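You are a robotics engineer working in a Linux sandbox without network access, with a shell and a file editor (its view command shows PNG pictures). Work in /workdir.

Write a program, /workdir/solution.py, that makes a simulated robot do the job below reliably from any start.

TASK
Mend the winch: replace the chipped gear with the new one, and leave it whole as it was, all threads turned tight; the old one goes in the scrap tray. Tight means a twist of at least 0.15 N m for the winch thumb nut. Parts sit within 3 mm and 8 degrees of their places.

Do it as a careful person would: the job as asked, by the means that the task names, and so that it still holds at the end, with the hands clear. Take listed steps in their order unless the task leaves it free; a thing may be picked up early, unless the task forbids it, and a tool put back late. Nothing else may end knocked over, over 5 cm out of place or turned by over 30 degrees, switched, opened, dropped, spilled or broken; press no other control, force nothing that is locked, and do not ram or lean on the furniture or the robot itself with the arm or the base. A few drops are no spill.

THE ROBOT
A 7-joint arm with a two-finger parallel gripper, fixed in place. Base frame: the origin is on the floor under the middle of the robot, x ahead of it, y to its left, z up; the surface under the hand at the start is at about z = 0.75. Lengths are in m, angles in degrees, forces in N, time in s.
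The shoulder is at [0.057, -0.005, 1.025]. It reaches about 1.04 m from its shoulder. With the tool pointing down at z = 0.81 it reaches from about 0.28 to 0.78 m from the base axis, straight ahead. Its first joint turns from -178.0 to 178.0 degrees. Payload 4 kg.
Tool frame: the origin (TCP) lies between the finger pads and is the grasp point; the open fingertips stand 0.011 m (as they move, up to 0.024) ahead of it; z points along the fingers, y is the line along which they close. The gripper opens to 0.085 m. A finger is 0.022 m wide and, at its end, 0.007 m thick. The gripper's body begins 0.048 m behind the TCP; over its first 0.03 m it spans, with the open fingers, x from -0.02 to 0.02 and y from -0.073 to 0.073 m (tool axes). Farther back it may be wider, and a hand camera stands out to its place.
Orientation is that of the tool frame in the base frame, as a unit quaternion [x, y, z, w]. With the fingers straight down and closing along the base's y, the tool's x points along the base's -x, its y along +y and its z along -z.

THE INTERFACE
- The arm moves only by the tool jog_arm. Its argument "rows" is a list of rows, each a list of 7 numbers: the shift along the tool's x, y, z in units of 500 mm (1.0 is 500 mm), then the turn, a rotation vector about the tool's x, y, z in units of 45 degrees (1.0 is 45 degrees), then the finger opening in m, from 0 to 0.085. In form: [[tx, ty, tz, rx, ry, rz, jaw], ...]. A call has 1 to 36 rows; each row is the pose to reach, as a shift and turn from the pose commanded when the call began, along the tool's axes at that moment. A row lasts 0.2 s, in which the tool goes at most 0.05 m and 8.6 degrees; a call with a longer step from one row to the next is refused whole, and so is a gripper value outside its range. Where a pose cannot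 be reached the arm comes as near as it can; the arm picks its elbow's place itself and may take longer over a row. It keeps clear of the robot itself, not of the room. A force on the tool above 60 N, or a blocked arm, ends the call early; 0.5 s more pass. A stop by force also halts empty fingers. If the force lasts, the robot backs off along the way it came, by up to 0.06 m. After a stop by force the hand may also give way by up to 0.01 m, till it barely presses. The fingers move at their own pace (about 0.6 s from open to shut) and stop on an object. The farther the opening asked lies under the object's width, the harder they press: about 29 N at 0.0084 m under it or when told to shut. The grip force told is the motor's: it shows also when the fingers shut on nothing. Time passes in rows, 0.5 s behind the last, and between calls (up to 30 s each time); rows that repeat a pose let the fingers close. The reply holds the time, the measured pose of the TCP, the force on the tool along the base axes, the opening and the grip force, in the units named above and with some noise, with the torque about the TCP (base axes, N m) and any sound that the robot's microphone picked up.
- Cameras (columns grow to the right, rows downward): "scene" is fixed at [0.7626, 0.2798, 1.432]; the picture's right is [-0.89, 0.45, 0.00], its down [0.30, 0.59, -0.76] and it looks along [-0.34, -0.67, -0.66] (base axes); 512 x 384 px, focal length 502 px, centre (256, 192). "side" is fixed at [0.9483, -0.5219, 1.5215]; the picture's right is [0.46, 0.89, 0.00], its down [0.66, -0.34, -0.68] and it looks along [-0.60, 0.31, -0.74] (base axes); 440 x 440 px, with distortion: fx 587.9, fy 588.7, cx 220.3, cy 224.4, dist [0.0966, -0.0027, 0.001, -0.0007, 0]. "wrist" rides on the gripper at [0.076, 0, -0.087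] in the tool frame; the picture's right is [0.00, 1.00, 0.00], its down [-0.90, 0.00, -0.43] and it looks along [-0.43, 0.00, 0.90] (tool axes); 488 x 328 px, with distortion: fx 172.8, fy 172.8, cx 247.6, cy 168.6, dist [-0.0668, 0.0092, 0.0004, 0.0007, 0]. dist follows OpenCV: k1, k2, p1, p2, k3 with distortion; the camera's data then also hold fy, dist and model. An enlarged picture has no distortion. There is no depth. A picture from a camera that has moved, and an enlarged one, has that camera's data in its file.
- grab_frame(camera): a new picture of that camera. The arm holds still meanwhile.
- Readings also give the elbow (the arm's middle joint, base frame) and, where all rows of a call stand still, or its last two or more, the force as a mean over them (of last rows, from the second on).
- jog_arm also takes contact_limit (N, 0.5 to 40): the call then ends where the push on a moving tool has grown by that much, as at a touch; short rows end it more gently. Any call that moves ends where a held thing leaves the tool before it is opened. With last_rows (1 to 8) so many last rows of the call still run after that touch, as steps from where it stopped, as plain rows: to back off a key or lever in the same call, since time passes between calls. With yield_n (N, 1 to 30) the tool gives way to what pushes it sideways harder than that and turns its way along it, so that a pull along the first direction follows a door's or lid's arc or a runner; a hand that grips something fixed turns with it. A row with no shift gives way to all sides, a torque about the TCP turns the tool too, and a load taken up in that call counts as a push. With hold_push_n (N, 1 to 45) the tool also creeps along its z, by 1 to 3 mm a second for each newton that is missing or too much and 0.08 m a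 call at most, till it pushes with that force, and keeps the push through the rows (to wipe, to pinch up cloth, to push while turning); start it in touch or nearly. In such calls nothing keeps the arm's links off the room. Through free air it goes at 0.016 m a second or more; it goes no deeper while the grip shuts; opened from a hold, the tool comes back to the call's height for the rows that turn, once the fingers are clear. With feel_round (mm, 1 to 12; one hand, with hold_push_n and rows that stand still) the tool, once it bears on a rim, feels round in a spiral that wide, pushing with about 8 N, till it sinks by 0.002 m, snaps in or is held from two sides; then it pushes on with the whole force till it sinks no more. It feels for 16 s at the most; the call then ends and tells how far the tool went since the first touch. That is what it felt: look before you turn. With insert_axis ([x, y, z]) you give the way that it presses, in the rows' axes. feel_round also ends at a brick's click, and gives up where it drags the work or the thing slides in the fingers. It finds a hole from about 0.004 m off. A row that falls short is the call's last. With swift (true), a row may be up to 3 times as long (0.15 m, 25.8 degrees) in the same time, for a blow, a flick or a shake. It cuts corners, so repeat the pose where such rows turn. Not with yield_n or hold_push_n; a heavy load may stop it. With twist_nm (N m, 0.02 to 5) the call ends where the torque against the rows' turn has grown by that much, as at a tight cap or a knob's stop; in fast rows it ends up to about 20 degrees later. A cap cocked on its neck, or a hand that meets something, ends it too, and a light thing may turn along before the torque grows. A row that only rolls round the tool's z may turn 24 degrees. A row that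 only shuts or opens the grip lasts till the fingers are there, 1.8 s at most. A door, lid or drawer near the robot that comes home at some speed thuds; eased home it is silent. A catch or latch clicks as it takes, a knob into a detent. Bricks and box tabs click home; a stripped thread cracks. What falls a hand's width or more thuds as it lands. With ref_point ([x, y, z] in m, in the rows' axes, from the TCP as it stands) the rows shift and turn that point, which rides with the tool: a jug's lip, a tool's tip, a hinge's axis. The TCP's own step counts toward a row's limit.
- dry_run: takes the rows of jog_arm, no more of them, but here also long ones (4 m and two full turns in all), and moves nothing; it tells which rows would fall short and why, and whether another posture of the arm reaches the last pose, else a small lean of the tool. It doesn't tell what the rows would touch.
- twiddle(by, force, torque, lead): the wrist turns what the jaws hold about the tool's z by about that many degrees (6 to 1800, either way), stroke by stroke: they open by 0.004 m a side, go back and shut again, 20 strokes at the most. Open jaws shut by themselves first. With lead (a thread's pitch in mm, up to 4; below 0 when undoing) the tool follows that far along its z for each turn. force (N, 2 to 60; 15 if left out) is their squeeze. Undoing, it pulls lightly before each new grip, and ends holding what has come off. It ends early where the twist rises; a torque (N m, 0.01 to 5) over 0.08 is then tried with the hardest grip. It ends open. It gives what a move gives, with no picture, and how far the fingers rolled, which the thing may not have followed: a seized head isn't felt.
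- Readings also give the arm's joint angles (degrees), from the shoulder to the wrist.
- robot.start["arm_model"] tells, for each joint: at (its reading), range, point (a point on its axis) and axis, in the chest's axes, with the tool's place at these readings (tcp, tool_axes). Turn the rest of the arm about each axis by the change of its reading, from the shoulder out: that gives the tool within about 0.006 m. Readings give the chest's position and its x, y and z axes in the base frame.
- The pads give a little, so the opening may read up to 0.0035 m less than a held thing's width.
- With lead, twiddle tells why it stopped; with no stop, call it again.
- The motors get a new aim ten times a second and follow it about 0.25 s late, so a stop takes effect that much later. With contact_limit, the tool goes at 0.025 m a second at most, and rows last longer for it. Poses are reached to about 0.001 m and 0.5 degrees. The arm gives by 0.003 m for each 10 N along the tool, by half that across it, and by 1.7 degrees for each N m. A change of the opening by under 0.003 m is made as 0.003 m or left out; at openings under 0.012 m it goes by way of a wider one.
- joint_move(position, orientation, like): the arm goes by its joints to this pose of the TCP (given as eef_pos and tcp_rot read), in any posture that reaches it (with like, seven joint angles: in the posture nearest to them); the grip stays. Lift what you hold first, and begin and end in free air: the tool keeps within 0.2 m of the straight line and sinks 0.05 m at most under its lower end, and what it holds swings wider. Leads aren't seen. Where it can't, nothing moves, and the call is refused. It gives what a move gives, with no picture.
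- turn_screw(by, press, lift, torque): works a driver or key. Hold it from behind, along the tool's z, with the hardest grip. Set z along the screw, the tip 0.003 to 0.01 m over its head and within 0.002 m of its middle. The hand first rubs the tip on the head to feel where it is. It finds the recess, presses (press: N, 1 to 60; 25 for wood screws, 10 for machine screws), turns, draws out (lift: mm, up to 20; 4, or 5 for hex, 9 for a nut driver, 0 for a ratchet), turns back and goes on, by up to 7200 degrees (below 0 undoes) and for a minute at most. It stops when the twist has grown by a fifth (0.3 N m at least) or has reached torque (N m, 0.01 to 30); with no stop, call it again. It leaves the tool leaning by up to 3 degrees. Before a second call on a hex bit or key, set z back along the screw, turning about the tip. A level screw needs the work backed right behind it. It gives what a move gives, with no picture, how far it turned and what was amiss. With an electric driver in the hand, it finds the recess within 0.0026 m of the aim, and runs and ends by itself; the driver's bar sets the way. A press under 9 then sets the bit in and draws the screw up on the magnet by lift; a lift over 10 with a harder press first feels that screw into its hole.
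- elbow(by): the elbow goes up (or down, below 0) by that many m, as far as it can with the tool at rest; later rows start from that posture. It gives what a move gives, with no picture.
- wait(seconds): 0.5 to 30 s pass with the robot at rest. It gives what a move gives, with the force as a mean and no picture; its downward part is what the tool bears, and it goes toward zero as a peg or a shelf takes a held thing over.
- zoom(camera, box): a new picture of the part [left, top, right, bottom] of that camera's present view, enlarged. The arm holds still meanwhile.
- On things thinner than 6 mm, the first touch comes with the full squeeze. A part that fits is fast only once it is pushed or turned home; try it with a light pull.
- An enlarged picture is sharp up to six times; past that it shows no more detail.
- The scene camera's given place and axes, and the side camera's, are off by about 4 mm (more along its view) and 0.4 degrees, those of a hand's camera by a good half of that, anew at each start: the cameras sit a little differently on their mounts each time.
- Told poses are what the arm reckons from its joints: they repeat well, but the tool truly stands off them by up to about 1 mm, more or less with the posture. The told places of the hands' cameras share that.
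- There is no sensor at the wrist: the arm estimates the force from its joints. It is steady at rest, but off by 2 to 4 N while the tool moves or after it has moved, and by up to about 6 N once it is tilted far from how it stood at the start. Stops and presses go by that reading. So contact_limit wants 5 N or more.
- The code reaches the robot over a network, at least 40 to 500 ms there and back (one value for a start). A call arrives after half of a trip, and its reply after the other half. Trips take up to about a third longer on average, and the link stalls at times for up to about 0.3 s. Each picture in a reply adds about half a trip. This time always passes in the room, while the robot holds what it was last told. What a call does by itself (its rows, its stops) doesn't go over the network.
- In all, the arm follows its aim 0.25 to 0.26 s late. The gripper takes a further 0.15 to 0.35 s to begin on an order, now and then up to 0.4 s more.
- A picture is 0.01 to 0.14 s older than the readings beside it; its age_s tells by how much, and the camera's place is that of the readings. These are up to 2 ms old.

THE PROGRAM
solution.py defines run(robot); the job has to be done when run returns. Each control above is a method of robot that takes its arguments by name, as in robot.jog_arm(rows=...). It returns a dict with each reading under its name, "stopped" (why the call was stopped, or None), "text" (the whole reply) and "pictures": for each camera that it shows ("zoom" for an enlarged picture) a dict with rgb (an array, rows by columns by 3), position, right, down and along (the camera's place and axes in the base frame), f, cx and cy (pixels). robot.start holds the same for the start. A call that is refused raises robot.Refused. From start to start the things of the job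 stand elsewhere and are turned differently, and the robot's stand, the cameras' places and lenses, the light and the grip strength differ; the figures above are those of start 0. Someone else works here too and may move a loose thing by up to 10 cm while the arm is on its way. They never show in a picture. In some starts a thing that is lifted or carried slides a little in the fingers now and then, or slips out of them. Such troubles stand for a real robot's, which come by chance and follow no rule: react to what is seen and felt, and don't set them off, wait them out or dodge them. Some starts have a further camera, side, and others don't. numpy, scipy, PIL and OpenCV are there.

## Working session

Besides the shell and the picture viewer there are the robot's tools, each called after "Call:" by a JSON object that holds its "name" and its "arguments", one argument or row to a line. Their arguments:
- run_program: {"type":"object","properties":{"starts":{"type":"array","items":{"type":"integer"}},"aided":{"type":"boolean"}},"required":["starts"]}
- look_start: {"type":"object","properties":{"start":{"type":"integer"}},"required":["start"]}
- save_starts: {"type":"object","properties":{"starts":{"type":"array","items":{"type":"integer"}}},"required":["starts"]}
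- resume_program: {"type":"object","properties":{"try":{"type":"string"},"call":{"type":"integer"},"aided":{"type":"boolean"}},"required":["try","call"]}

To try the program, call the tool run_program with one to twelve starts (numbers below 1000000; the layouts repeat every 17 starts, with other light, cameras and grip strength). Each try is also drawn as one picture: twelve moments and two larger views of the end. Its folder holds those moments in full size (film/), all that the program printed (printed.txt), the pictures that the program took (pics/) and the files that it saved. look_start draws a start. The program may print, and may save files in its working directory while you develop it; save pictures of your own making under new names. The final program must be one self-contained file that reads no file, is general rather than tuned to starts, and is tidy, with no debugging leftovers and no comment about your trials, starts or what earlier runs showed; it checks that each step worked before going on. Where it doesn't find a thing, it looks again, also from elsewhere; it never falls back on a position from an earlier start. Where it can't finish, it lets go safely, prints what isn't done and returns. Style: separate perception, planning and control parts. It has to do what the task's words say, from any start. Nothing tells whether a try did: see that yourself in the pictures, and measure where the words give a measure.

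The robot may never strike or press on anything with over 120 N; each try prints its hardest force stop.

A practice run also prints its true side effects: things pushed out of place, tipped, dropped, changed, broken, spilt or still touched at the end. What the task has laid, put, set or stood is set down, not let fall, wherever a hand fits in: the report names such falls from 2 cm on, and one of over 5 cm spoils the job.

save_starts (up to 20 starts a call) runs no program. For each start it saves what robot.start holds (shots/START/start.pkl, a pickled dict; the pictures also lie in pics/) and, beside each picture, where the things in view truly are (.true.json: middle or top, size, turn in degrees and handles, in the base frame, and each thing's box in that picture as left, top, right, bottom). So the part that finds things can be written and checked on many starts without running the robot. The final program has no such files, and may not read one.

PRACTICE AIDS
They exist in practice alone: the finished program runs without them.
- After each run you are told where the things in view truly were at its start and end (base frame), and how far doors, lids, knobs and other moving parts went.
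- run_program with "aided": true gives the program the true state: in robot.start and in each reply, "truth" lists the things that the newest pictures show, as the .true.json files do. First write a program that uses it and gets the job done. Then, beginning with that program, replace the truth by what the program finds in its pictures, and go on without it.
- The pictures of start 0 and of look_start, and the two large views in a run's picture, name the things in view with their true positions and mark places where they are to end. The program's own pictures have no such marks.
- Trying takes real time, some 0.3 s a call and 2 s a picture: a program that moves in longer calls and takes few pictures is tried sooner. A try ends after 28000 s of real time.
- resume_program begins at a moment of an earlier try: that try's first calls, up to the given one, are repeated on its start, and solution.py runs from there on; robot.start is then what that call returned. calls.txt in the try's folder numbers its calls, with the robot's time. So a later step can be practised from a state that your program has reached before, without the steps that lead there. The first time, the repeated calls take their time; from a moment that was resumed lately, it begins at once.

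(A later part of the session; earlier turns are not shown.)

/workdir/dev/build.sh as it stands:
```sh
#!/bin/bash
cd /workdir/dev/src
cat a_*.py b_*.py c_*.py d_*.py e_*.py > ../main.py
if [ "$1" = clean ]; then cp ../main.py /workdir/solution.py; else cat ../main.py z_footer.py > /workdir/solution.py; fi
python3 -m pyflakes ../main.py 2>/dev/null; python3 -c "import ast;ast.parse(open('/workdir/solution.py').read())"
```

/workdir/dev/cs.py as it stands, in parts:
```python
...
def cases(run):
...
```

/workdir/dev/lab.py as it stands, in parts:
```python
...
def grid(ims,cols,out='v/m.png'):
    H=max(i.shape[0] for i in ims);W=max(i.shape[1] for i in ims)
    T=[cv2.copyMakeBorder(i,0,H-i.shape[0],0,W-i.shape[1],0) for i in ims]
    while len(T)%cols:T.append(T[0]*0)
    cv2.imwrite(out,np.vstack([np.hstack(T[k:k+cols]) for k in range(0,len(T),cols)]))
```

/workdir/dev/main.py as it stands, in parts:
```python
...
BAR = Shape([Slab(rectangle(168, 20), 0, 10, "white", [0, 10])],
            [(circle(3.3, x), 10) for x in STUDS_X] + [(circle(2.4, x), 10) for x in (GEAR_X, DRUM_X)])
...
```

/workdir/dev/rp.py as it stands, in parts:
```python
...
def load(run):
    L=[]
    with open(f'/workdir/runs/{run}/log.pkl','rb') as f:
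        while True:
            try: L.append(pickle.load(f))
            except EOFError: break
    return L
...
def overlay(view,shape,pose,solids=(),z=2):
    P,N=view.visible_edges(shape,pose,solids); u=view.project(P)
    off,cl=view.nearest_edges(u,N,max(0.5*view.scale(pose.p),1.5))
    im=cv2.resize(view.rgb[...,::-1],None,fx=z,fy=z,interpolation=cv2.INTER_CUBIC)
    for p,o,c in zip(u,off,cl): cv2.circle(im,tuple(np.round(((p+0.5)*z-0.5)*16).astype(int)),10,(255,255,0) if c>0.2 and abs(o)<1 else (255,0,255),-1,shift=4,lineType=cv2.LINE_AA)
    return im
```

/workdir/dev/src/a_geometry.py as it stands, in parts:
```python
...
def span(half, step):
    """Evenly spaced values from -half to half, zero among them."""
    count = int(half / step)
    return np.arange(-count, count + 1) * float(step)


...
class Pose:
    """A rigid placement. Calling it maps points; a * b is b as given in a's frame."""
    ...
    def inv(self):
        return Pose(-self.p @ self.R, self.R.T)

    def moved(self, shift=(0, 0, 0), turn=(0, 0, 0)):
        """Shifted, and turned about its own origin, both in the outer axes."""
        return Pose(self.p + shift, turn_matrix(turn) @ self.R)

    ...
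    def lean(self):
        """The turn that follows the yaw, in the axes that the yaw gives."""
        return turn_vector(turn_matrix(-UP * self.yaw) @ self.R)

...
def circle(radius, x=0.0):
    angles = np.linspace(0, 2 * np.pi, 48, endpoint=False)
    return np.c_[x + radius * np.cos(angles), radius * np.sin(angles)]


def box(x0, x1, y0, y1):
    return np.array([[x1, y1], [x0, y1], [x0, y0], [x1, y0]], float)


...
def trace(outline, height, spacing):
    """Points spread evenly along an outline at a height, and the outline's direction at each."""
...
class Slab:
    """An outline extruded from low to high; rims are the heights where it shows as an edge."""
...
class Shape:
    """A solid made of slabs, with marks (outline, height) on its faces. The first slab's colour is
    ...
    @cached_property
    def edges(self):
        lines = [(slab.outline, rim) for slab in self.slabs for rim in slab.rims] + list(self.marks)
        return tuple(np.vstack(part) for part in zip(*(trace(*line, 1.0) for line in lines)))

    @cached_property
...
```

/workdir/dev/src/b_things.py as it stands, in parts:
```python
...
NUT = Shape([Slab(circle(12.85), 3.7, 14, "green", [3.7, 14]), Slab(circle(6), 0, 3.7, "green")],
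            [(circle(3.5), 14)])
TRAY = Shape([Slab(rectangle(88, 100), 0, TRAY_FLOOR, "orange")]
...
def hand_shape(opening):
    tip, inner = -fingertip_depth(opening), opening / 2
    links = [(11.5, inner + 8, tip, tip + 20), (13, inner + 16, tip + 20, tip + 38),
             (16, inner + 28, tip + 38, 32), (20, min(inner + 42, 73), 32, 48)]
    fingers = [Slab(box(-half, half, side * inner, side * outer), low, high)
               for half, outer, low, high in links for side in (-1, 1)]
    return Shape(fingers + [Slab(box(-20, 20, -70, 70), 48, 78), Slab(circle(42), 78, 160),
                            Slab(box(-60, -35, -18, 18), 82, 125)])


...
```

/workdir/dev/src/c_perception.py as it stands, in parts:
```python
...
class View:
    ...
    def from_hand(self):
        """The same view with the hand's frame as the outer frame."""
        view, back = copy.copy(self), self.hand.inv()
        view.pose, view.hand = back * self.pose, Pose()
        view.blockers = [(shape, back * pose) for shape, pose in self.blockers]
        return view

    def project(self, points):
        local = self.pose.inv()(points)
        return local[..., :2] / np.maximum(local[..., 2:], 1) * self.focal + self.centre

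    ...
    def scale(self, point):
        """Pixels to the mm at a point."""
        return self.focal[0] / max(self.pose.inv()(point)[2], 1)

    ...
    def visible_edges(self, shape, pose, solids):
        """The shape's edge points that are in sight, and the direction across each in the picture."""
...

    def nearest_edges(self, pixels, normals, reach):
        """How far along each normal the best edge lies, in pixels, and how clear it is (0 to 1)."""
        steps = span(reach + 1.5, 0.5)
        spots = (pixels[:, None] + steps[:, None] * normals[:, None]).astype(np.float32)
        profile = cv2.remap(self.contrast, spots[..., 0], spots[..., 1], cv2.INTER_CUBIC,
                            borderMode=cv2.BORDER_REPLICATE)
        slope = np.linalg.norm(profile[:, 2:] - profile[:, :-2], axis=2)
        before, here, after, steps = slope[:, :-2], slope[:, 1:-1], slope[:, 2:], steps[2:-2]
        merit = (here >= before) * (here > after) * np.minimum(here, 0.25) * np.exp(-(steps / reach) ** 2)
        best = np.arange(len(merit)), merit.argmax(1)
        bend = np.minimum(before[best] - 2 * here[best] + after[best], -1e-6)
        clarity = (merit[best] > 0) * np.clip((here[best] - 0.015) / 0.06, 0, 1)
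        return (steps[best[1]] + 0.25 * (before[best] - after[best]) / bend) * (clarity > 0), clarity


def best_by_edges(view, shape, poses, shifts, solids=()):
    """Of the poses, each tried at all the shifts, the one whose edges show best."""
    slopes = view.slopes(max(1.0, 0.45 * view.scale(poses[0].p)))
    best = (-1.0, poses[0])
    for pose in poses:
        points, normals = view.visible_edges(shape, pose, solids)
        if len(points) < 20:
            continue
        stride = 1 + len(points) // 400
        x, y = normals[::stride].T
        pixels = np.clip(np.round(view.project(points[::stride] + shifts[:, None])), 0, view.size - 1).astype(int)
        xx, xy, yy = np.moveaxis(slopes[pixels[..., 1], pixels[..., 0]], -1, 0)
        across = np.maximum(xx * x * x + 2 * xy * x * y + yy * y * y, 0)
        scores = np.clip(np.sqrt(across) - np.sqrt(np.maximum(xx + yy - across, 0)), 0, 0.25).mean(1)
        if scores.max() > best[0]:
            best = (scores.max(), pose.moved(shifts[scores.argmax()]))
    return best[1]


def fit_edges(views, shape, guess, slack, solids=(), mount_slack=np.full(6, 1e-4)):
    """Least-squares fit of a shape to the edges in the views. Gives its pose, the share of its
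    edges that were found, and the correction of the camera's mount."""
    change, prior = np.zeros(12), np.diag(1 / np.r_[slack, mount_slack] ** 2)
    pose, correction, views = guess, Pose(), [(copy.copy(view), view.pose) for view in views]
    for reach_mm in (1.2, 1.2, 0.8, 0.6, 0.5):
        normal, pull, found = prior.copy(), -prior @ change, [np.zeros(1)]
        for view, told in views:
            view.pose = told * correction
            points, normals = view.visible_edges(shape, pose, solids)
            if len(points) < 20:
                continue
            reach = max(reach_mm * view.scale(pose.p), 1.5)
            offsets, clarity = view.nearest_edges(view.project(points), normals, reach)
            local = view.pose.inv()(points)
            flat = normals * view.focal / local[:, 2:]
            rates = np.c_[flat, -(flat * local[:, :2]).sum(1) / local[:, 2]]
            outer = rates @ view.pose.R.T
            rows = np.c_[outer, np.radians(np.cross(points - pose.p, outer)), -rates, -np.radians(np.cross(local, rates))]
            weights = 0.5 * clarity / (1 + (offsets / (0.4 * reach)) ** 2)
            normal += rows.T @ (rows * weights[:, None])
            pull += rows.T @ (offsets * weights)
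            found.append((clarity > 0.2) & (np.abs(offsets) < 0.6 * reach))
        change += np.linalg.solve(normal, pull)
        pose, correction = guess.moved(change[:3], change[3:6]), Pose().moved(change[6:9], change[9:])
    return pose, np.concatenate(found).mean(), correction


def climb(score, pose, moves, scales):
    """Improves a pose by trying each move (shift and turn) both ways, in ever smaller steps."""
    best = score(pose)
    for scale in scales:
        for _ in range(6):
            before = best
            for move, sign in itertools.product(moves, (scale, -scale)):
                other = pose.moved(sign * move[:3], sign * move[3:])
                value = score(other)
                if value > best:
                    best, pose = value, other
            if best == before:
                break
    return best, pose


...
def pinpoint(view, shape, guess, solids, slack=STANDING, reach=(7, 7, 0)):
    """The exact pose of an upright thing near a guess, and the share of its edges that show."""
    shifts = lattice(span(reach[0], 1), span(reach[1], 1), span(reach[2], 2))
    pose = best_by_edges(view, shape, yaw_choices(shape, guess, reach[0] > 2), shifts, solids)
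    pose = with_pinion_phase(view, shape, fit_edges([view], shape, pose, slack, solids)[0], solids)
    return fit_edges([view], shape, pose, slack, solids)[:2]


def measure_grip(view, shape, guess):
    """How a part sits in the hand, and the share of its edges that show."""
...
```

```bash
cd /workdir; cat dev/rp.py dev/extract.py dev/cs.py dev/lab.py dev/calls.py; cat runs/016_start3/printed.txt; ls runs/016_start3 runs/016_start3/film
```

```text
"""replay a logged run with its own program; collects calls of perception functions"""
import pickle,sys,io,contextlib,numpy as np,cv2,types
def load(run):
    L=[]
    with open(f'/workdir/runs/{run}/log.pkl','rb') as f:
        while True:
            try: L.append(pickle.load(f))
            except EOFError: break
    return L
class Mock:
    class Refused(Exception): pass
    def __init__(s,L): s.L=L; s.start=L[0][2]; s.n=0
    def __getattr__(s,name):
        def call(**kw):
            s.n+=1
            if s.n>=len(s.L): raise StopIteration
            assert s.L[s.n][0]==name,(s.n,name,s.L[s.n][0])
            return s.L[s.n][2]
        return call
def collect(run,names):
    L=load(run); m=types.ModuleType('old'); exec(open(f'/workdir/runs/{run}/solution.py').read(),m.__dict__)
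    r=Mock(L); out=[]
    for n in names:
        def mk(n,f):
            def g(*a,**k):
                res=f(*a,**k); out.append((r.n,n,a,k,res)); return res
            return g
        m.__dict__[n]=mk(n,m.__dict__[n])
    with contextlib.redirect_stdout(io.StringIO()):
        try: m._run(r)
        except StopIteration: pass
    return m,L,out
def overlay(view,shape,pose,solids=(),z=2):
    P,N=view.visible_edges(shape,pose,solids); u=view.project(P)
    off,cl=view.nearest_edges(u,N,max(0.5*view.scale(pose.p),1.5))
    im=cv2.resize(view.rgb[...,::-1],None,fx=z,fy=z,interpolation=cv2.INTER_CUBIC)
    for p,o,c in zip(u,off,cl): cv2.circle(im,tuple(np.round(((p+0.5)*z-0.5)*16).astype(int)),10,(255,255,0) if c>0.2 and abs(o)<1 else (255,0,255),-1,shift=4,lineType=cv2.LINE_AA)
    return im
"""stores perception cases of a run in plain form: dev/cases/RUN.pkl"""
import sys,os; sys.path.insert(0,'/workdir/dev')
from rp import *
os.makedirs('/workdir/dev/cases',exist_ok=True)
for run in sys.argv[1:]:
    m,L,out=collect(run,['pinpoint','measure_grip'])
    names={id(v):k for k,v in m.__dict__.items() if isinstance(v,m.Shape)}
    P=lambda p:(p.p,p.R)
    cases=[]
    for n,fn,a,k,res in out:
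        v=a[0]
        if id(a[1]) not in names or names[id(a[1])]=='WHOLE_WINCH': continue
        idx=max(i for i in range(n+1) if L[i][0]=='zoom' and np.array_equal(L[i][2]['pictures']['zoom']['rgb'],v.rgb))
        op=[L[i][2]['opening'] for i in range(idx) if 'opening' in L[i][2]][-1]*1000
        cases.append(dict(n=idx,fn=fn,shape=names[id(a[1])],guess=P(a[2]),pic=L[idx][2]['pictures']['zoom'],truth=L[idx][2].get('truth'),corr=P(v.told.inv()*v.pose),hand=P(v.hand),opening=op,
            held=[(names[id(s)],P(p)) for s,p in v.blockers[1:]],solids=[(names[id(s)],P(p)) for s,p in (a[3] if len(a)>3 else [])],rest=a[4:],res=(P(res[0]),res[1])))
    pickle.dump(cases,open(f'/workdir/dev/cases/{run}.pkl','wb')); print(run,len(cases))
import sys,pickle; sys.path.insert(0,'/workdir/dev')
import main; from main import *; from rp import overlay,load; from lab import *
np.set_printoptions(precision=2,suppress=True,linewidth=170)
def cases(run):
    out=[]
    for c in pickle.load(open(f'/workdir/dev/cases/{run}.pkl','rb')):
        v=View(c['pic'],Pose(*c['corr'])); v.hand=Pose(*c['hand'])
        v.blockers=[(hand_shape(round(c['opening'])),v.hand)]+[(getattr(main,s),Pose(*p)) for s,p in c['held']]
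        c.update(view=v,S=getattr(main,c['shape']),guess=Pose(*c['guess']),solids=[(getattr(main,s),Pose(*p)) for s,p in c['solids']],pose=Pose(*c['res'][0]))
        out.append(c)
    return out
import numpy as np,cv2
PAL=np.array([[0,0,0],[0,0,255],[0,128,255],[0,255,255],[0,200,0],[255,80,0],[255,255,255]],np.uint8)
def lab(v): return np.hstack([v.rgb[...,::-1],PAL[v.labels]])
def grid(ims,cols,out='v/m.png'):
    H=max(i.shape[0] for i in ims);W=max(i.shape[1] for i in ims)
    T=[cv2.copyMakeBorder(i,0,H-i.shape[0],0,W-i.shape[1],0) for i in ims]
    while len(T)%cols:T.append(T[0]*0)
    cv2.imwrite(out,np.vstack([np.hstack(T[k:k+cols]) for k in range(0,len(T),cols)]))
import sys; sys.path.insert(0,'/workdir/dev')
from rp import *
from scipy.spatial.transform import Rotation as R
np.set_printoptions(precision=2,suppress=True,linewidth=200)
L=load(sys.argv[1]); a,b=int(sys.argv[2]),int(sys.argv[3])
for i in range(a,min(b+1,len(L))):
    n,k,r=L[i]
    if 'eef_pos' in r:
        M=R.from_quat(r['tcp_rot']).as_matrix()*[1,-1,-1]; yaw=np.degrees(np.arctan2(M[1,0],M[0,0])); lean=(R.from_euler('z',-yaw,degrees=True)*R.from_matrix(M)).as_rotvec(degrees=True)
        row=np.array(k['rows'][-1])*[500,-500,-500,45,-45,-45,1000] if 'rows' in k else k
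        print(i,'t%.0f'%r['time'],len(k.get('rows',[])),row,{x:y for x,y in k.items() if x!='rows'} or '','->',np.array(r['eef_pos'])*1000,'%.1f'%yaw,lean[:2],'F',r['force'],'o%.1f'%(r['opening']*1000),(r['stopped'] or '')[:40])
    else:
        names=sys.argv[4:]
        print(i,n,[(t['name'],t['centre'],t['yaw'],t['tilt']) for t in r.get('truth',[]) if 'centre' in t and any(x in t['name'] for x in names)])
Done: find the winch
   found scrap tray [(np.float64(0.94), array([  65., -440.,  750.]), 172), (np.float64(0.34), array([ 286., -929.,  750.]), -172)]
   found new gear [(np.float64(0.83), array([ 347., -442.,  750.]), 0), (np.float64(0.42), array([-128., -784.,  750.]), 0)]
Done: look over the bench
   locate thumb nut [ 264.77 -545.84  825.92] 0.59 0.86 0.98
   pull 1.8999999999999773 [-0.7, -1.3, -0.4]
   grip thumb nut [  0.    0.  -27.3] -> [  0.78   0.52 -27.12] [ 0.74 -0.07 -0.  ] -87.54 0.89
   gap 0.3225081049973557
Done: take off the thumb nut
   locate thumb nut [ 120.66 -546.26  826.1 ] 0.21 0.92 0.97
   pull 2.0 [-0.5, -0.6, -1.0]
   grip thumb nut [  0.05   0.   -27.3 ] -> [  0.35   0.55 -28.1 ] [-0.57 -0.06 -0.  ] -73.79 0.92
   gap -0.2548512472344653
Done: take off the thumb nut
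   locate bridge bar [ 192.77 -545.6   816.01] 0.51 0.51 0.93
   grip bridge bar [ -0.13  -0.   -25.89] -> [ -0.46   0.37 -24.71] [-0.02 -0.18 -0.  ] 0.08 0.88
   gap 1.2451996007845523
Done: take off the bridge bar
   locate drum gear [ 168.4  -546.07  786.05] -6.48 0.83 0.86
   grip drum gear [ -0.     0.   -43.65] -> [ -0.82   0.32 -44.33] [-0.28  0.2  -0.  ] -6.58 0.87
   gap -0.6929384890980561
Done: take off the drum gear
   locate chipped gear [ 204.35 -546.13  786.  ] 0.48 0.74 0.7
   tray [(np.float64(0.98), array([  67., -439.,  750.]), -9)]
   grip chipped gear [  0.47  -0.   -44.3 ] -> [ -0.11   0.31 -44.55] [-0.29  0.24  0.  ] -0.42 0.82
   gap -0.13537370177070596
Done: put the chipped gear in the scrap tray
numpy/_core/fromnumeric.py:3860: RuntimeWarning: Mean of empty slice.
  return _methods._mean(a, axis=axis, dtype=dtype,
numpy/_core/_methods.py:144: RuntimeWarning: invalid value encountered in scalar divide
  ret = ret.dtype.type(ret / rcount)
   locate motor pinion [ 238.55 -545.75  785.95] 0.48 0.99 nan
   locate new gear [ 347.01 -444.27  750.01] 38.69 0.85 0.89
   winch [ 192.36 -545.88  750.41] 0.13 0.87
   grip new gear [  0.32  -0.   -44.29] -> [  0.51   0.33 -43.69] [0.22 0.87 0.  ] 38.05 0.86
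   gap 35.727733136171345
   winch [ 192.57 -545.98  750.55] 0.15 0.9
   grip new gear [  0.51   0.33 -43.69] -> [  0.41   0.36 -43.7 ] [ 0.47  1.11 -0.  ] 37.89 0.86
   gap 0.3288862404634818
   locate new gear [ 204.65 -546.27  786.54] 45.09 0.86 0.85
Done: fit the new gear
   locate drum gear [  36.97 -573.89  750.2 ] -35.95 0.89 0.86
   winch [ 192.16 -546.26  750.47] 0.41 0.93
   grip drum gear [ -1.13  -0.   -43.8 ] -> [ -1.34   0.4  -44.31] [-0.14 -0.04 -0.  ] -35.79 0.84
   gap -0.2209643533724348
   locate drum gear [ 168.37 -545.71  786.51] -39.84 0.84 0.87
Done: fit the drum gear
   locate bridge bar [ 154.8  -702.65  749.97] -29.48 0.81 0.88
   winch [ 192.64 -546.25  750.22] 0.4 0.97
   grip bridge bar [  0.29  -0.   -26.83] -> [  0.23   0.54 -22.47] [-0.04  0.02 -0.  ] 0.2 0.83
   gap 3.9215794544884686
   winch [ 192.64 -546.04  750.08] 0.39 0.98
   grip bridge bar [  0.23   0.54 -22.47] -> [  0.2    0.54 -22.16] [-0.04  0.05  0.  ] 0.24 0.85
   gap 4.361106687206936
   winch [ 192.63 -546.1   750.04] 0.42 0.97
   grip bridge bar [  0.2    0.54 -22.16] -> [  0.22   0.52 -22.13] [-0.04  0.14 -0.  ] 0.28 0.84
   gap 4.543175499710713
Trouble while trying to fit the bridge bar: the bridge bar does not go on
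   found scrap tray [(np.float64(0.74), array([  65., -440.,  750.]), 171)]
   found chipped gear [(np.float64(0.72), array([  63., -438.,  750.]), 0), (np.float64(0.47), array([-130., -788.,  750.]), 0)]
   found thumb nut [(np.float64(0.85), array([ 169., -637.,  750.]), 0), (np.float64(0.84), array([ 191., -443.,  750.]), 0)]
   winch [ 192.4  -545.93  750.11] 0.38 0.97
   grip bridge bar [  0.22   0.52 -22.13] -> [  0.19   0.54 -22.31] [-0.05  0.06  0.  ] 0.32 0.84
   gap 4.284069732283852
   winch [ 192.38 -546.35  750.33] 0.4 0.97
   grip bridge bar [  0.19   0.54 -22.31] -> [  0.16   0.51 -22.13] [-0.05  0.24 -0.  ] 0.33 0.85
   gap 4.256300897345476
   winch [ 192.63 -546.32  750.24] 0.4 0.99
   grip bridge bar [  0.16   0.51 -22.13] -> [  0.14   0.52 -22.08] [-0.05  0.11 -0.  ] 0.34 0.86
   gap 4.501906287343791
Trouble while trying to fit the bridge bar: the bridge bar does not go on
   found scrap tray [(np.float64(0.74), array([  66., -441.,  750.]), 172)]
   found chipped gear [(np.float64(0.71), array([  62., -439.,  750.]), 0), (np.float64(0.42), array([-129., -785.,  750.]), 0)]
   found thumb nut [(np.float64(0.86), array([ 191., -443.,  750.]), 0), (np.float64(0.85), array([ 169., -637.,  750.]), 0)]
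   winch [ 192.5  -545.91  750.22] 0.4 0.98
   grip bridge bar [  0.14   0.52 -22.08] -> [  0.44   0.48 -26.9 ] [-0.07 -2.04 -0.  ] 0.34 0.86
   gap 3.2906631267211033
   winch [ 192.26 -546.19  750.14] 0.4 0.98
   grip bridge bar [  0.44   0.48 -26.9 ] -> [  0.67   0.47 -27.25] [-0.08 -3.06  0.  ] 0.36 0.83
   gap 3.130182977879362
   winch [ 192.69 -546.08  750.14] 0.38 0.98
   grip bridge bar [  0.67   0.47 -27.25] -> [  0.98   0.52 -27.36] [-0.09 -4.16 -0.  ] 0.35 0.84
   gap 3.311514898453355
Trouble while trying to fit the bridge bar: the bridge bar does not go on
   found scrap tray [(np.float64(0.74), array([  66., -441.,  750.]), -9)]
   found chipped gear [(np.float64(0.71), array([  64., -439.,  750.]), 0), (np.float64(0.48), array([-131., -787.,  750.]), 0)]
   found thumb nut [(np.float64(0.85), array([ 170., -637.,  750.]), 0), (np.float64(0.85), array([ 191., -443.,  750.]), 0)]
   winch [ 192.62 -546.07  750.09] 0.4 0.99
   grip bridge bar [  0.98   0.52 -27.36] -> [  1.12   0.55 -27.59] [-0.1  -4.91 -0.  ] 0.35 0.82
   gap 3.2448471444971085
   winch [ 192.55 -546.02  750.17] 0.41 0.98
   grip bridge bar [  1.12   0.55 -27.59] -> [  1.24   0.55 -27.8 ] [-0.1  -5.57 -0.  ] 0.39 0.83
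   gap 2.7522106445105976
   winch [ 192.74 -546.31  750.15] 0.4 0.95
   grip bridge bar [  1.24   0.55 -27.8 ] -> [  2.08   0.51 -30.67] [-0.12 -7.73 -0.  ] 0.38 0.8
   ! call 374 jog_arm stopped in row 5: the held thing left the tool; the commanded pose is now the measured one None
Trouble while trying to fit the bridge bar: the part has slipped out of the fingers
   found scrap tray [(np.float64(0.73), array([  66., -441.,  750.]), -9)]
   found chipped gear [(np.float64(0.71), array([  62., -440.,  750.]), 0), (np.float64(0.48), array([-131., -786.,  750.]), 0)]
   found bridge bar [(np.float64(0.62), array([151.,  31., 750.]), 92), (np.float64(0.61), array([ 231., -629.,  750.]), -119), (np.float64(0.56), array([ 243., -608.,  750.]), 61), (np.float64(0.49), array([-312., -918.,  750.]), 40)]
   found thumb nut [(np.float64(0.85), array([ 191., -443.,  750.]), 0), (np.float64(0.85), array([ 170., -637.,  750.]), 0)]
   locate bridge bar [149.95  25.2  750.01] 90.6 0.25 0.0
Trouble while trying to fit the bridge bar: the bridge bar is not where it was
Not done: fit the bridge bar; screw the thumb nut on tight; screw the thumb nut on tight
runs/016_start3:
calls.txt
film
film.png
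log.pkl
pics
printed.txt
solution.py

runs/016_start3/film:
00_0s.png
01_29s.png
02_70s.png
03_96s.png
04_127s.png
05_185s.png
06_236s.png
07_333s.png
08_413s.png
09_511s.png
10_707s.png
11_771s.png
```

```bash
cd /workdir; cat runs/016_start14/printed.txt; cat runs/016_start14/calls.txt | wc -l; python3 - <<'E'
import pickle
f=open('runs/016_start14/log.pkl','rb')
s=pickle.load(f)[2]
print(s.keys())
for t in s['truth']: print(t)
E
```

```text
Done: find the winch
   found scrap tray [(np.float64(0.94), array([  51., -408.,  750.]), 33)]
   found new gear [(np.float64(0.84), array([ 345., -390.,  750.]), 0), (np.float64(0.4), array([-133., -732.,  750.]), 0)]
Done: look over the bench
   locate thumb nut [ 263.59 -496.08  825.51] -1.88 0.85 0.98
   pull 1.900000000000091 [0.6, 3.5, -1.8]
   grip thumb nut [ -0.27   0.   -27.3 ] -> [  0.54   0.48 -27.61] [ 0.88  0.07 -0.  ] -90.95 0.89
   gap 0.5022560293720781
Done: take off the thumb nut
   locate thumb nut [ 119.32 -495.97  825.71] 1.05 0.94 0.97
   pull 2.5 [-0.5, 1.3, -0.8]
   grip thumb nut [ -0.03   0.   -27.3 ] -> [  1.26   0.51 -27.26] [ 1.19 -0.32  0.  ] -73.16 0.9
   gap 0.40923101061509204
Done: take off the thumb nut
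   locate bridge bar [ 191.59 -495.8   815.62] 0.04 0.51 0.92
   grip bridge bar [  0.14   0.   -25.89] -> [  1.28   0.33 -24.68] [-0.02 -0.43 -0.  ] 0.3 0.94
   gap 0.8367171979171122
Done: take off the bridge bar
   locate drum gear [ 167.31 -495.81  785.65] -6.98 0.87 0.86
   grip drum gear [  0.01  -0.   -44.35] -> [  0.36   0.64 -44.9 ] [0.31 0.31 0.  ] -6.6 0.84
   gap -6.0
Trouble while trying to take off the drum gear: the drum gear did not come to rest where it should
   found scrap tray [(np.float64(0.95), array([  51., -409.,  750.]), 34)]
   found new gear [(np.float64(0.84), array([ 346., -389.,  750.]), 0), (np.float64(0.42), array([-133., -731.,  750.]), 0)]
   found bridge bar [(np.float64(0.56), array([ -35., -471.,  750.]), -59), (np.float64(0.51), array([-297., -663.,  750.]), 174), (np.float64(0.49), array([-324., -859.,  750.]), 10), (np.float64(0.46), array([-206., -757.,  750.]), -4)]
   found thumb nut [(np.float64(0.9), array([ 254., -407.,  750.]), 0), (np.float64(0.83), array([ 191., -395.,  750.]), 0)]
   grip drum gear [  0.36   0.64 -44.9 ] -> [  0.4    0.66 -44.88] [ 0.39  0.22 -0.  ] -6.59 0.84
   gap -6.0
Trouble while trying to take off the drum gear: the drum gear did not come to rest where it should
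   found scrap tray [(np.float64(0.95), array([  52., -409.,  750.]), 33)]
   found new gear [(np.float64(0.84), array([ 345., -389.,  750.]), 0), (np.float64(0.39), array([-130., -732.,  750.]), 0)]
   found bridge bar [(np.float64(0.57), array([-309., -857.,  750.]), 10), (np.float64(0.56), array([ -33., -470.,  750.]), 120), (np.float64(0.53), array([-234., -691.,  750.]), 60), (np.float64(0.48), array([-210., -757.,  750.]), -4)]
   found thumb nut [(np.float64(0.9), array([ 255., -407.,  750.]), 0), (np.float64(0.82), array([ 191., -394.,  750.]), 0)]
   grip drum gear [  0.4    0.66 -44.88] -> [  0.37   0.69 -44.88] [ 0.47  0.32 -0.  ] -6.61 0.83
   gap -0.38488766754671655
Done: take off the drum gear
   locate chipped gear [ 202.93 -496.04  785.6 ] 0.02 0.75 0.69
   tray [(np.float64(0.97), array([  51., -409.,  750.]), 33)]
   grip chipped gear [  0.42  -0.   -44.09] -> [  1.11   0.39 -43.89] [-0.03 -0.15  0.  ] -0.35 0.8
   gap 0.12735284321781037
Done: put the chipped gear in the scrap tray
numpy/_core/fromnumeric.py:3860: RuntimeWarning: Mean of empty slice.
  return _methods._mean(a, axis=axis, dtype=dtype,
numpy/_core/_methods.py:144: RuntimeWarning: invalid value encountered in scalar divide
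  ret = ret.dtype.type(ret / rcount)
   locate motor pinion [ 237.39 -496.14  785.55] -0.01 0.99 nan
   locate new gear [ 344.46 -391.38  749.61] 5.56 0.89 0.88
Trouble while trying to fit the new gear: the fingers did not close on the new gear
   found scrap tray [(np.float64(0.74), array([  51., -408.,  750.]), 33)]
   found new gear [(np.float64(0.81), array([ 386., -458.,  750.]), 0), (np.float64(0.74), array([  47., -408.,  750.]), 0), (np.float64(0.41), array([-132., -732.,  750.]), 0)]
   found drum gear [(np.float64(0.79), array([ 191., -613.,  750.]), 0), (np.float64(0.48), array([ 321., -600.,  750.]), 0), (np.float64(0.46), array([ 342., -616.,  750.]), 0)]
   found bridge bar [(np.float64(0.55), array([ -35., -472.,  750.]), 120), (np.float64(0.52), array([150.,  61., 750.]), 92), (np.float64(0.49), array([-202., -756.,  750.]), 177), (np.float64(0.48), array([-319., -857.,  750.]), 10)]
   found thumb nut [(np.float64(0.92), array([ 254., -406.,  750.]), 0), (np.float64(0.85), array([ 191., -394.,  750.]), 0)]
   locate motor pinion [ 237.59 -496.39  785.55] 0.01 0.99 nan
   locate new gear [ 384.17 -457.91  749.61] 7.39 0.88 0.88
   winch [ 191.59 -495.88  750.19] -0.32 0.91
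   grip new gear [ -0.11  -0.   -44.69] -> [  0.4    0.44 -44.45] [0.13 1.06 0.  ] 7.34 0.86
   gap 35.801589220770246
   winch [ 191.74 -495.72  750.34] -0.28 0.93
   grip new gear [  0.4    0.44 -44.45] -> [  0.35   0.71 -44.42] [ 0.87  0.93 -0.  ] 7.77 0.86
   gap 35.660264558822746
   winch [ 191.52 -495.76  750.21] -0.27 0.96
   grip new gear [  0.35   0.71 -44.42] -> [  0.41   0.83 -44.35] [ 1.08  0.7  -0.  ] 7.98 0.88
   gap -0.01956509602505685
   locate new gear [ 203.26 -496.08  786.2 ] 15.77 0.85 0.84
Done: fit the new gear
   locate drum gear [ 190.27 -614.15  749.61] 7.43 0.9 0.86
   winch [ 191.07 -495.86  750.19] -0.17 0.93
   grip drum gear [  0.66   0.   -43.79] -> [  1.57   0.66 -44.39] [ 0.46  0.15 -0.  ] 8.04 0.89
   gap -0.8619252774227393
   locate drum gear [ 167.38 -496.15  786.23] 14.57 0.89 0.85
Done: fit the drum gear
   locate bridge bar [ -31.36 -470.69  749.61] -59.5 0.82 0.83
   winch [ 191.63 -496.08  750.05] -0.04 0.98
   grip bridge bar [ -0.08  -0.   -26.39] -> [  0.55   0.55 -23.48] [-0.05 -0.48 -0.  ] 0.03 0.84
   gap 2.611052493143858
   winch [ 191.61 -496.04  749.71] -0.05 0.97
   grip bridge bar [  0.55   0.55 -23.48] -> [  0.7    0.55 -24.  ] [-0.06 -1.28  0.  ] -0.03 0.85
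   gap 2.525614405278686
   winch [ 191.36 -495.67  749.74] -0.09 0.97
   grip bridge bar [  0.7    0.55 -24.  ] -> [  0.89   0.5  -24.39] [-0.07 -2.44  0.  ] -0.04 0.84
   gap 24.951391092177943
Trouble while trying to fit the bridge bar: the bridge bar does not go on
   found scrap tray [(np.float64(0.74), array([  51., -409.,  750.]), 33)]
   found chipped gear [(np.float64(0.74), array([  48., -409.,  750.]), 0), (np.float64(0.39), array([-134., -732.,  750.]), 0)]
   found thumb nut [(np.float64(0.9), array([ 255., -406.,  750.]), 0), (np.float64(0.86), array([ 191., -394.,  750.]), 0)]
   winch [ 191.48 -496.13  749.8 ] -0.07 0.98
   grip bridge bar [  0.89   0.5  -24.39] -> [  0.97   0.49 -24.4 ] [-0.08 -2.93  0.  ] -0.02 0.85
   gap 25.09021996696373
   winch [ 191.59 -496.07  749.68] -0.05 0.97
   grip bridge bar [  0.97   0.49 -24.4 ] -> [  1.11   0.54 -24.58] [-0.09 -3.71  0.  ] -0.01 0.86
   gap 25.227744265920105
   winch [ 191.31 -495.95  749.79] -0.07 0.97
   grip bridge bar [  1.11   0.54 -24.58] -> [  1.15   0.51 -24.4 ] [-0.1  -4.34  0.  ] 0.03 0.85
   gap 25.515653699213203
Trouble while trying to fit the bridge bar: the bridge bar does not go on
   found scrap tray [(np.float64(0.74), array([  51., -408.,  750.]), 32)]
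   found chipped gear [(np.float64(0.75), array([  48., -409.,  750.]), 0), (np.float64(0.39), array([-133., -732.,  750.]), 0)]
   found thumb nut [(np.float64(0.92), array([ 255., -406.,  750.]), 0), (np.float64(0.86), array([ 191., -394.,  750.]), 0)]
   winch [ 191.44 -495.95  749.69] -0.05 0.97
   grip bridge bar [  1.15   0.51 -24.4 ] -> [  1.24   0.53 -24.58] [-0.11 -4.9  -0.  ] 0.01 0.85
   gap 2.4745494733909235
   winch [ 191.67 -496.    749.66] -0.04 0.98
   grip bridge bar [  1.24   0.53 -24.58] -> [  1.21   0.49 -24.75] [-0.12 -5.34 -0.  ] 0.04 0.85
   gap 2.64865228896175
   winch [ 191.95 -495.93  749.79] -0.05 0.92
   grip bridge bar [  1.21   0.49 -24.75] -> [  1.29   0.51 -24.74] [-0.14 -5.47  0.  ] 0.01 0.85
   gap 25.060607720477673
Trouble while trying to fit the bridge bar: the bridge bar does not go on
   found scrap tray [(np.float64(0.74), array([  51., -409.,  750.]), 33)]
   found chipped gear [(np.float64(0.74), array([  48., -409.,  750.]), 0), (np.float64(0.41), array([-132., -731.,  750.]), 0)]
   found thumb nut [(np.float64(0.92), array([ 255., -406.,  750.]), 0), (np.float64(0.86), array([ 191., -394.,  750.]), 0)]
   winch [ 191.64 -496.01  749.86] -0.08 0.96
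   grip bridge bar [  1.29   0.51 -24.74] -> [  1.28   0.48 -24.89] [-0.14 -5.52  0.  ] -0.0 0.85
   gap 2.1931292683925525
   winch [ 192.01 -496.16  749.77] -0.06 0.92
   grip bridge bar [  1.28   0.48 -24.89] -> [  1.32   0.49 -24.91] [-0.15 -5.77  0.  ] -0.02 0.85
   gap 25.22238791875268
   winch [ 192.07 -496.01  749.76] -0.06 0.93
   grip bridge bar [  1.32   0.49 -24.91] -> [  1.33   0.49 -24.91] [-0.16 -5.94  0.  ] -0.0 0.84
   gap 24.93778086321853
Trouble while trying to fit the bridge bar: the bridge bar does not go on
   found scrap tray [(np.float64(0.73), array([  52., -409.,  750.]), 32)]
   found chipped gear [(np.float64(0.75), array([  47., -409.,  750.]), 0), (np.float64(0.39), array([-132., -733.,  750.]), 0)]
   found thumb nut [(np.float64(0.92), array([ 255., -406.,  750.]), 0), (np.float64(0.87), array([ 191., -394.,  750.]), 0)]
   winch [ 192.15 -495.83  749.57] -0.09 0.92
   grip bridge bar [  1.33   0.49 -24.91] -> [  1.33   0.47 -25.05] [-0.17 -6.1  -0.  ] 0.01 0.85
   gap 2.500978565980269
   winch [ 192.38 -495.93  749.53] -0.05 0.92
   grip bridge bar [  1.33   0.47 -25.05] -> [  1.38   0.48 -25.03] [-0.18 -6.24 -0.  ] -0.03 0.86
   gap 2.1747000699909904
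   winch [ 191.96 -496.05  749.7 ] -0.05 0.85
   grip bridge bar [  1.38   0.48 -25.03] -> [  1.38   0.49 -25.07] [-0.19 -6.4  -0.  ] -0.02 0.85
   gap 24.938054228383855
Trouble while trying to fit the bridge bar: the bridge bar does not go on
   grip bridge bar [  1.38   0.49 -25.07] -> [  1.28   0.44 -25.88] [-0.2  -5.75 -0.  ] -0.03 0.92
   gap 1.5169548718070613
Not done: fit the bridge bar; screw the thumb nut on tight; screw the thumb nut on tight
486
dict_keys(['stopped', 'text', 'time', 'eef_pos', 'tcp_rot', 'force', 'torque', 'opening', 'grasp_force', 'joint angles', 'elbow', 'chest position', 'chest axes', 'truth', 'pictures', 'arm_model'])
{'name': 'new gear', 'centre': [0.345, -0.391, 0.764], 'size': [0.051, 0.051, 0.029], 'yaw': 5.0, 'tilt': 0, 'foot_top_z': [0.75, 0.779]}
{'name': 'drum gear', 'centre': [0.168, -0.495, 0.8], 'size': [0.055, 0.055, 0.029], 'yaw': 180.0, 'tilt': 0, 'foot_top_z': [0.786, 0.815]}
{'name': 'bridge bar', 'centre': [0.192, -0.495, 0.821], 'size': [0.168, 0.02, 0.01], 'yaw': 180.0, 'tilt': 0, 'foot_top_z': [0.816, 0.826]}
{'name': 'winch thumb nut', 'centre': [0.264, -0.495, 0.833], 'size': [0.026, 0.026, 0.014], 'yaw': 180.0, 'tilt': 0, 'foot_top_z': [0.826, 0.84]}
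{'name': 'winch thumb nut', 'centre': [0.12, -0.495, 0.833], 'size': [0.026, 0.026, 0.014], 'yaw': 180.0, 'tilt': 0, 'foot_top_z': [0.826, 0.84]}
{'name': 'chipped gear', 'centre': [0.204, -0.495, 0.8], 'size': [0.051, 0.051, 0.029], 'yaw': 180.0, 'tilt': 0, 'foot_top_z': [0.786, 0.815]}
{'name': 'scrap tray', 'top': [0.051, -0.409, 0.754], 'size': [0.08, 0.092], 'yaw': -147.0}
{'name': 'scrap tray', 'centre': [0.051, -0.409, 0.762], 'size': [0.088, 0.1, 0.024], 'yaw': -147.0, 'tilt': 0, 'foot_top_z': [0.75, 0.774]}
{'name': 'dynamo crank', 'centre': [0.286, -0.607, 0.818], 'handles': [[0.28, -0.607, 0.826]], 'moves': 'turns', 'axis': [0.0, 0.0, -1.0], 'pivot': [0.32, -0.61, 0.804], 'now': 0.0, 'shut_open': [0.0, 360.0]}
```

```bash
cd /workdir; cat > dev/t5.py <<'E'
from cs import *
ims=[]
for run in ['016_start3','016_start14']:
    C=cases(run)
    for i,c in enumerate(C):
        if c['shape']=='BAR': print(run,i,c['n'],c['fn'],c['pose'].p,c['pose'].lean)
    B=[c for c in C if c['shape']=='BAR' and c['fn']=='measure_grip']
    for c in B[:2]:
        ims.append(overlay(c['view'].from_hand(),BAR,c['pose']))
grid(ims,2)
E
cd dev && python3 t5.py 2>&1 | head -12; ls ../v | head; ls v 2>/dev/null
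```

```text
016_start3 4 109 pinpoint [ 192.77 -545.6   816.01] [0.03 0.08 0.  ]
016_start3 5 118 measure_grip [ -0.46   0.37 -24.71] [-0.02 -0.18 -0.  ]
016_start3 21 211 pinpoint [ 154.8  -702.65  749.97] [-0.  0. -0.]
016_start3 23 220 measure_grip [  0.23   0.54 -22.47] [-0.04  0.02 -0.  ]
016_start3 25 231 measure_grip [  0.2    0.54 -22.16] [-0.04  0.05  0.  ]
016_start3 27 243 measure_grip [  0.22   0.52 -22.13] [-0.04  0.14 -0.  ]
016_start3 29 263 measure_grip [  0.19   0.54 -22.31] [-0.05  0.06  0.  ]
016_start3 31 273 measure_grip [  0.16   0.51 -22.13] [-0.05  0.24 -0.  ]
016_start3 33 284 measure_grip [  0.14   0.52 -22.08] [-0.05  0.11 -0.  ]
016_start3 35 305 measure_grip [  0.44   0.48 -26.9 ] [-0.07 -2.04 -0.  ]
016_start3 37 316 measure_grip [  0.67   0.47 -27.25] [-0.08 -3.06  0.  ]
016_start3 39 327 measure_grip [  0.98   0.52 -27.36] [-0.09 -4.16 -0.  ]
a.png
b.png
m.png
m1.png
scene0.png
scene1.png
side0.png
side1.png
wrist0.png
wrist1.png
```

```bash
cd /workdir; python3 dev/t5.py >/dev/null 2>&1 || PYTHONPATH=dev python3 dev/t5.py | tail -3; ls -la v/m.png
```

```text
-rw-r--r-- 1 agent agent 3100471 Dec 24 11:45 v/m.png
```

View /workdir/v/m.png

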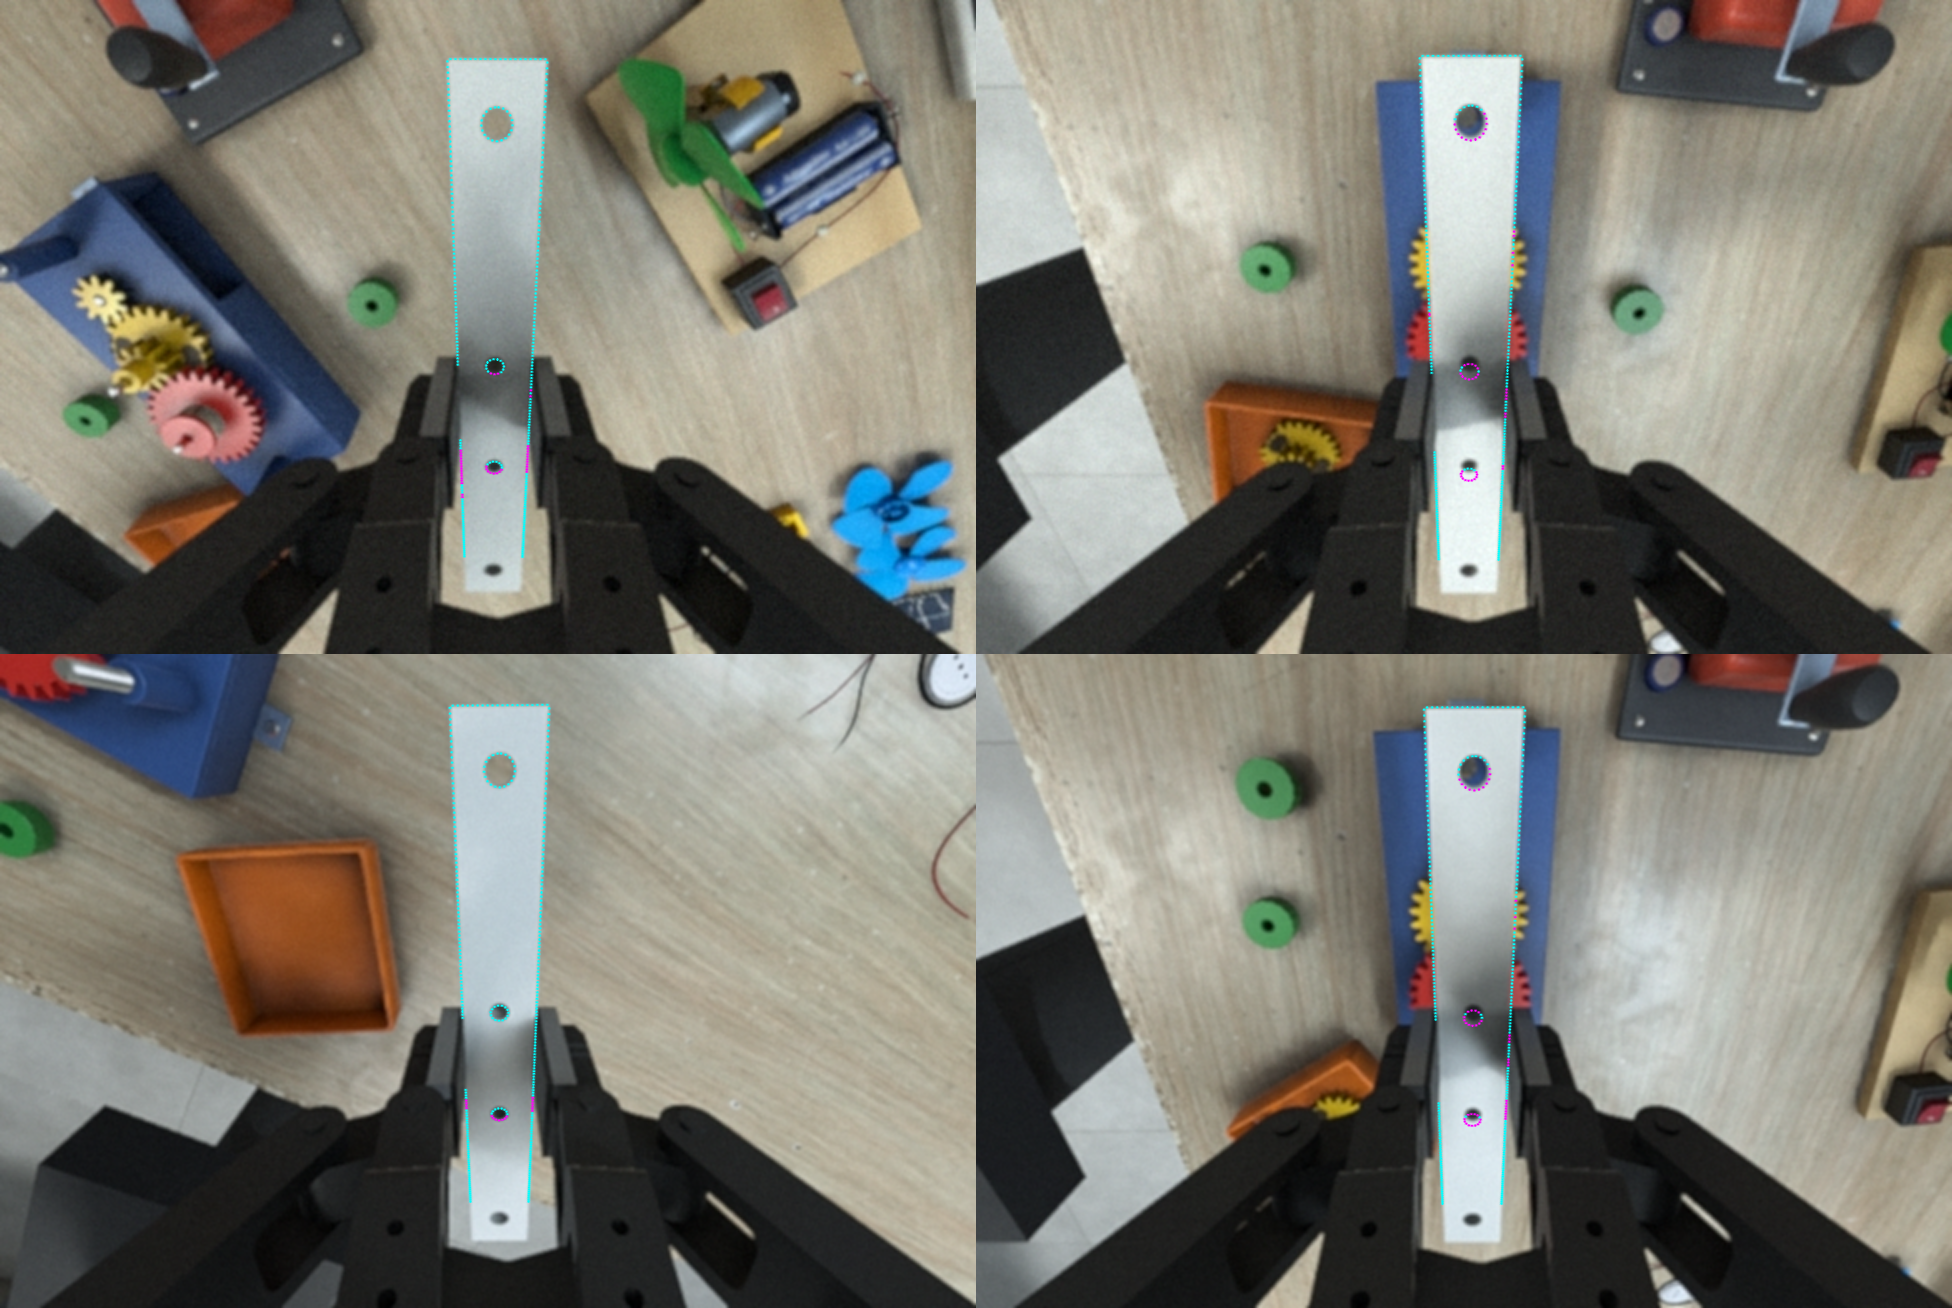

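```bash
cd /workdir; python3 - <<'E'
import re
p='dev/src/c_perception.py'; s=open(p).read()
old=s[s.index("    def nearest_edges"):s.index("def best_by_edges")]
new='''    def nearest_edges(self, pixels, normals, reach):
        """For the best edge along each normal: how far off it lies in pixels, how clear it is (0 to
        1) and how far its step is one of brightness (-1 to 1)."""
        steps = span(reach + 1.5, 0.5)
        spots = (pixels[:, None] + steps[:, None] * normals[:, None]).astype(np.float32)
        profile = cv2.remap(self.smooth, spots[..., 0], spots[..., 1], cv2.INTER_CUBIC,
                            borderMode=cv2.BORDER_REPLICATE)
        rises = (profile[:, 2:] - profile[:, :-2]) / (profile.mean(1, keepdims=True) + 20)
        slope = np.linalg.norm(rises - 0.4 * rises.mean(2, keepdims=True), axis=2)
        before, here, after, steps = slope[:, :-2], slope[:, 1:-1], slope[:, 2:], steps[2:-2]
        merit = (here >= before) * (here > after) * np.minimum(here, 0.25) * np.exp(-(steps / reach) ** 2)
        best = np.arange(len(merit)), merit.argmax(1)
        bend = np.minimum(before[best] - 2 * here[best] + after[best], -1e-6)
        clarity = (merit[best] > 0) * np.clip((here[best] - 0.015) / 0.06, 0, 1)
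        offsets = (steps[best[1]] + 0.25 * (before[best] - after[best]) / bend) * (clarity > 0)
        return offsets, clarity, np.tanh(8 * rises[:, 1:-1][best].mean(1))


'''
s=s.replace(old,new)
old=s[s.index("def fit_edges"):s.index("def climb")]
new='''def fit_edges(views, shape, guess, slack, solids=(), mount_slack=np.full(6, 1e-4)):
    """Least-squares fit of a shape to the edges in the views. Gives its pose, the share of its
    edges that were found, and the correction of the camera's mount. The last unknown of the fit is
    how far bright things bleed into dark ones."""
    change, prior = np.zeros(13), np.diag(1 / np.r_[slack, mount_slack, 0.5] ** 2)
    pose, correction, views = guess, Pose(), [(copy.copy(view), view.pose) for view in views]
    for reach_mm in (1.2, 1.2, 0.8, 0.6, 0.5):
        normal, pull, found = prior.copy(), -prior @ change, [np.zeros(1)]
        for view, told in views:
            view.pose = told * correction
            points, normals = view.visible_edges(shape, pose, solids)
            if len(points) < 20:
                continue
            reach = max(reach_mm * view.scale(pose.p), 1.5)
            offsets, clarity, bright = view.nearest_edges(view.project(points), normals, reach)
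            offsets -= bright * change[12]
            local = view.pose.inv()(points)
            flat = normals * view.focal / local[:, 2:]
            rates = np.c_[flat, -(flat * local[:, :2]).sum(1) / local[:, 2]]
            outer = rates @ view.pose.R.T
            rows = np.c_[outer, np.radians(np.cross(points - pose.p, outer)),
                         -rates, -np.radians(np.cross(local, rates)), bright]
            weights = 0.5 * clarity / (1 + (offsets / (0.4 * reach)) ** 2)
            normal += rows.T @ (rows * weights[:, None])
            pull += rows.T @ (offsets * weights)
            found.append((clarity > 0.2) & (np.abs(offsets) < 0.6 * reach))
        change += np.linalg.solve(normal, pull)
        pose, correction = guess.moved(change[:3], change[3:6]), Pose().moved(change[6:9], change[9:12])
    global LAST; LAST = change
    return pose, np.concatenate(found).mean(), correction


'''
s=s.replace(old,new); open(p,'w').write(s)
p='dev/src/a_geometry.py'; s=open(p).read()
s=s.replace('''        return tuple(np.vstack(part) for part in zip(*(trace(*line, 1.0) for line in lines)))
''','''        traces = [trace(outline, height, np.sqrt(cv2.arcLength(outline.astype(np.float32), True)) / 12)
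                  for outline, height in lines]
        return tuple(np.vstack(part) for part in zip(*traces))
''').replace('''    def edges(self):
''','''    def edges(self):
        """Points and directions on the rims and marks; closer on small ones, so that holes count."""
''')
open(p,'w').write(s)
p='dev/src/b_things.py'; s=open(p).read()
s=s.replace("return Shape(fingers + [Slab(box(-20, 20, -70, 70), 48, 78), Slab(circle(42), 78, 160),\n                            Slab(box(-60, -35, -18, 18), 82, 125)])",
"return Shape(fingers + [Slab(box(-12, 12, -70, 70), 48, 58), Slab(box(-20, 20, -70, 70), 58, 78),\n                            Slab(circle(42), 78, 160), Slab(box(-60, -35, -18, 18), 82, 125)])").replace("circle(3.5), 14","circle(3.7), 14")
open(p,'w').write(s)
p='dev/rp.py'; s=open(p).read()
s=s.replace("off,cl=view.nearest_edges(u,N,max(0.5*view.scale(pose.p),1.5))","off,cl=view.nearest_edges(u,N,max(0.5*view.scale(pose.p),1.5))[:2]"); open(p,'w').write(s)
E
dev/build.sh; cat > dev/t6.py <<'E'
from cs import *
import time
ims=[]
for run in ['016_start3','016_start14']:
    C=cases(run)
    for i,c in enumerate(C):
        t=time.time()
        if c['fn']=='measure_grip':
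            p,sh=measure_grip(c['view'],c['S'],c['guess']); v=c['view'].from_hand()
        else:
            p,sh=pinpoint(c['view'],c['S'],c['guess'],c['solids'],*c['rest']); v=c['view']
        if c['shape']=='FRAME' and i>25: continue
        print(run[4:],i,c['shape'],c['fn'][:4],c['pose'].p,c['pose'].lean[:2],'%.2f'%c['res'][1],'->',p.p,p.lean[:2],'%.2f %.2f bias %.2f'%(p.yaw,sh,main.LAST[12]),'%.1fs'%(time.time()-t))
        if c['shape']=='BAR' and i in (4,5,23): ims.append(overlay(v,c['S'],p,c['solids']))
grid(ims,3)
E
PYTHONPATH=dev python3 dev/t6.py
```

```text
Traceback (most recent call last):
  File "/workdir/dev/t6.py", line 1, in <module>
    from cs import *
  File "/workdir/dev/cs.py", line 2, in <module>
    import main; from main import *; from rp import overlay,load; from lab import *
    ^^^^^^^^^^^
  File "/workdir/dev/main.py", line 15, in <module>
    import cv2
ModuleNotFoundError: No module named 'cv2'
```

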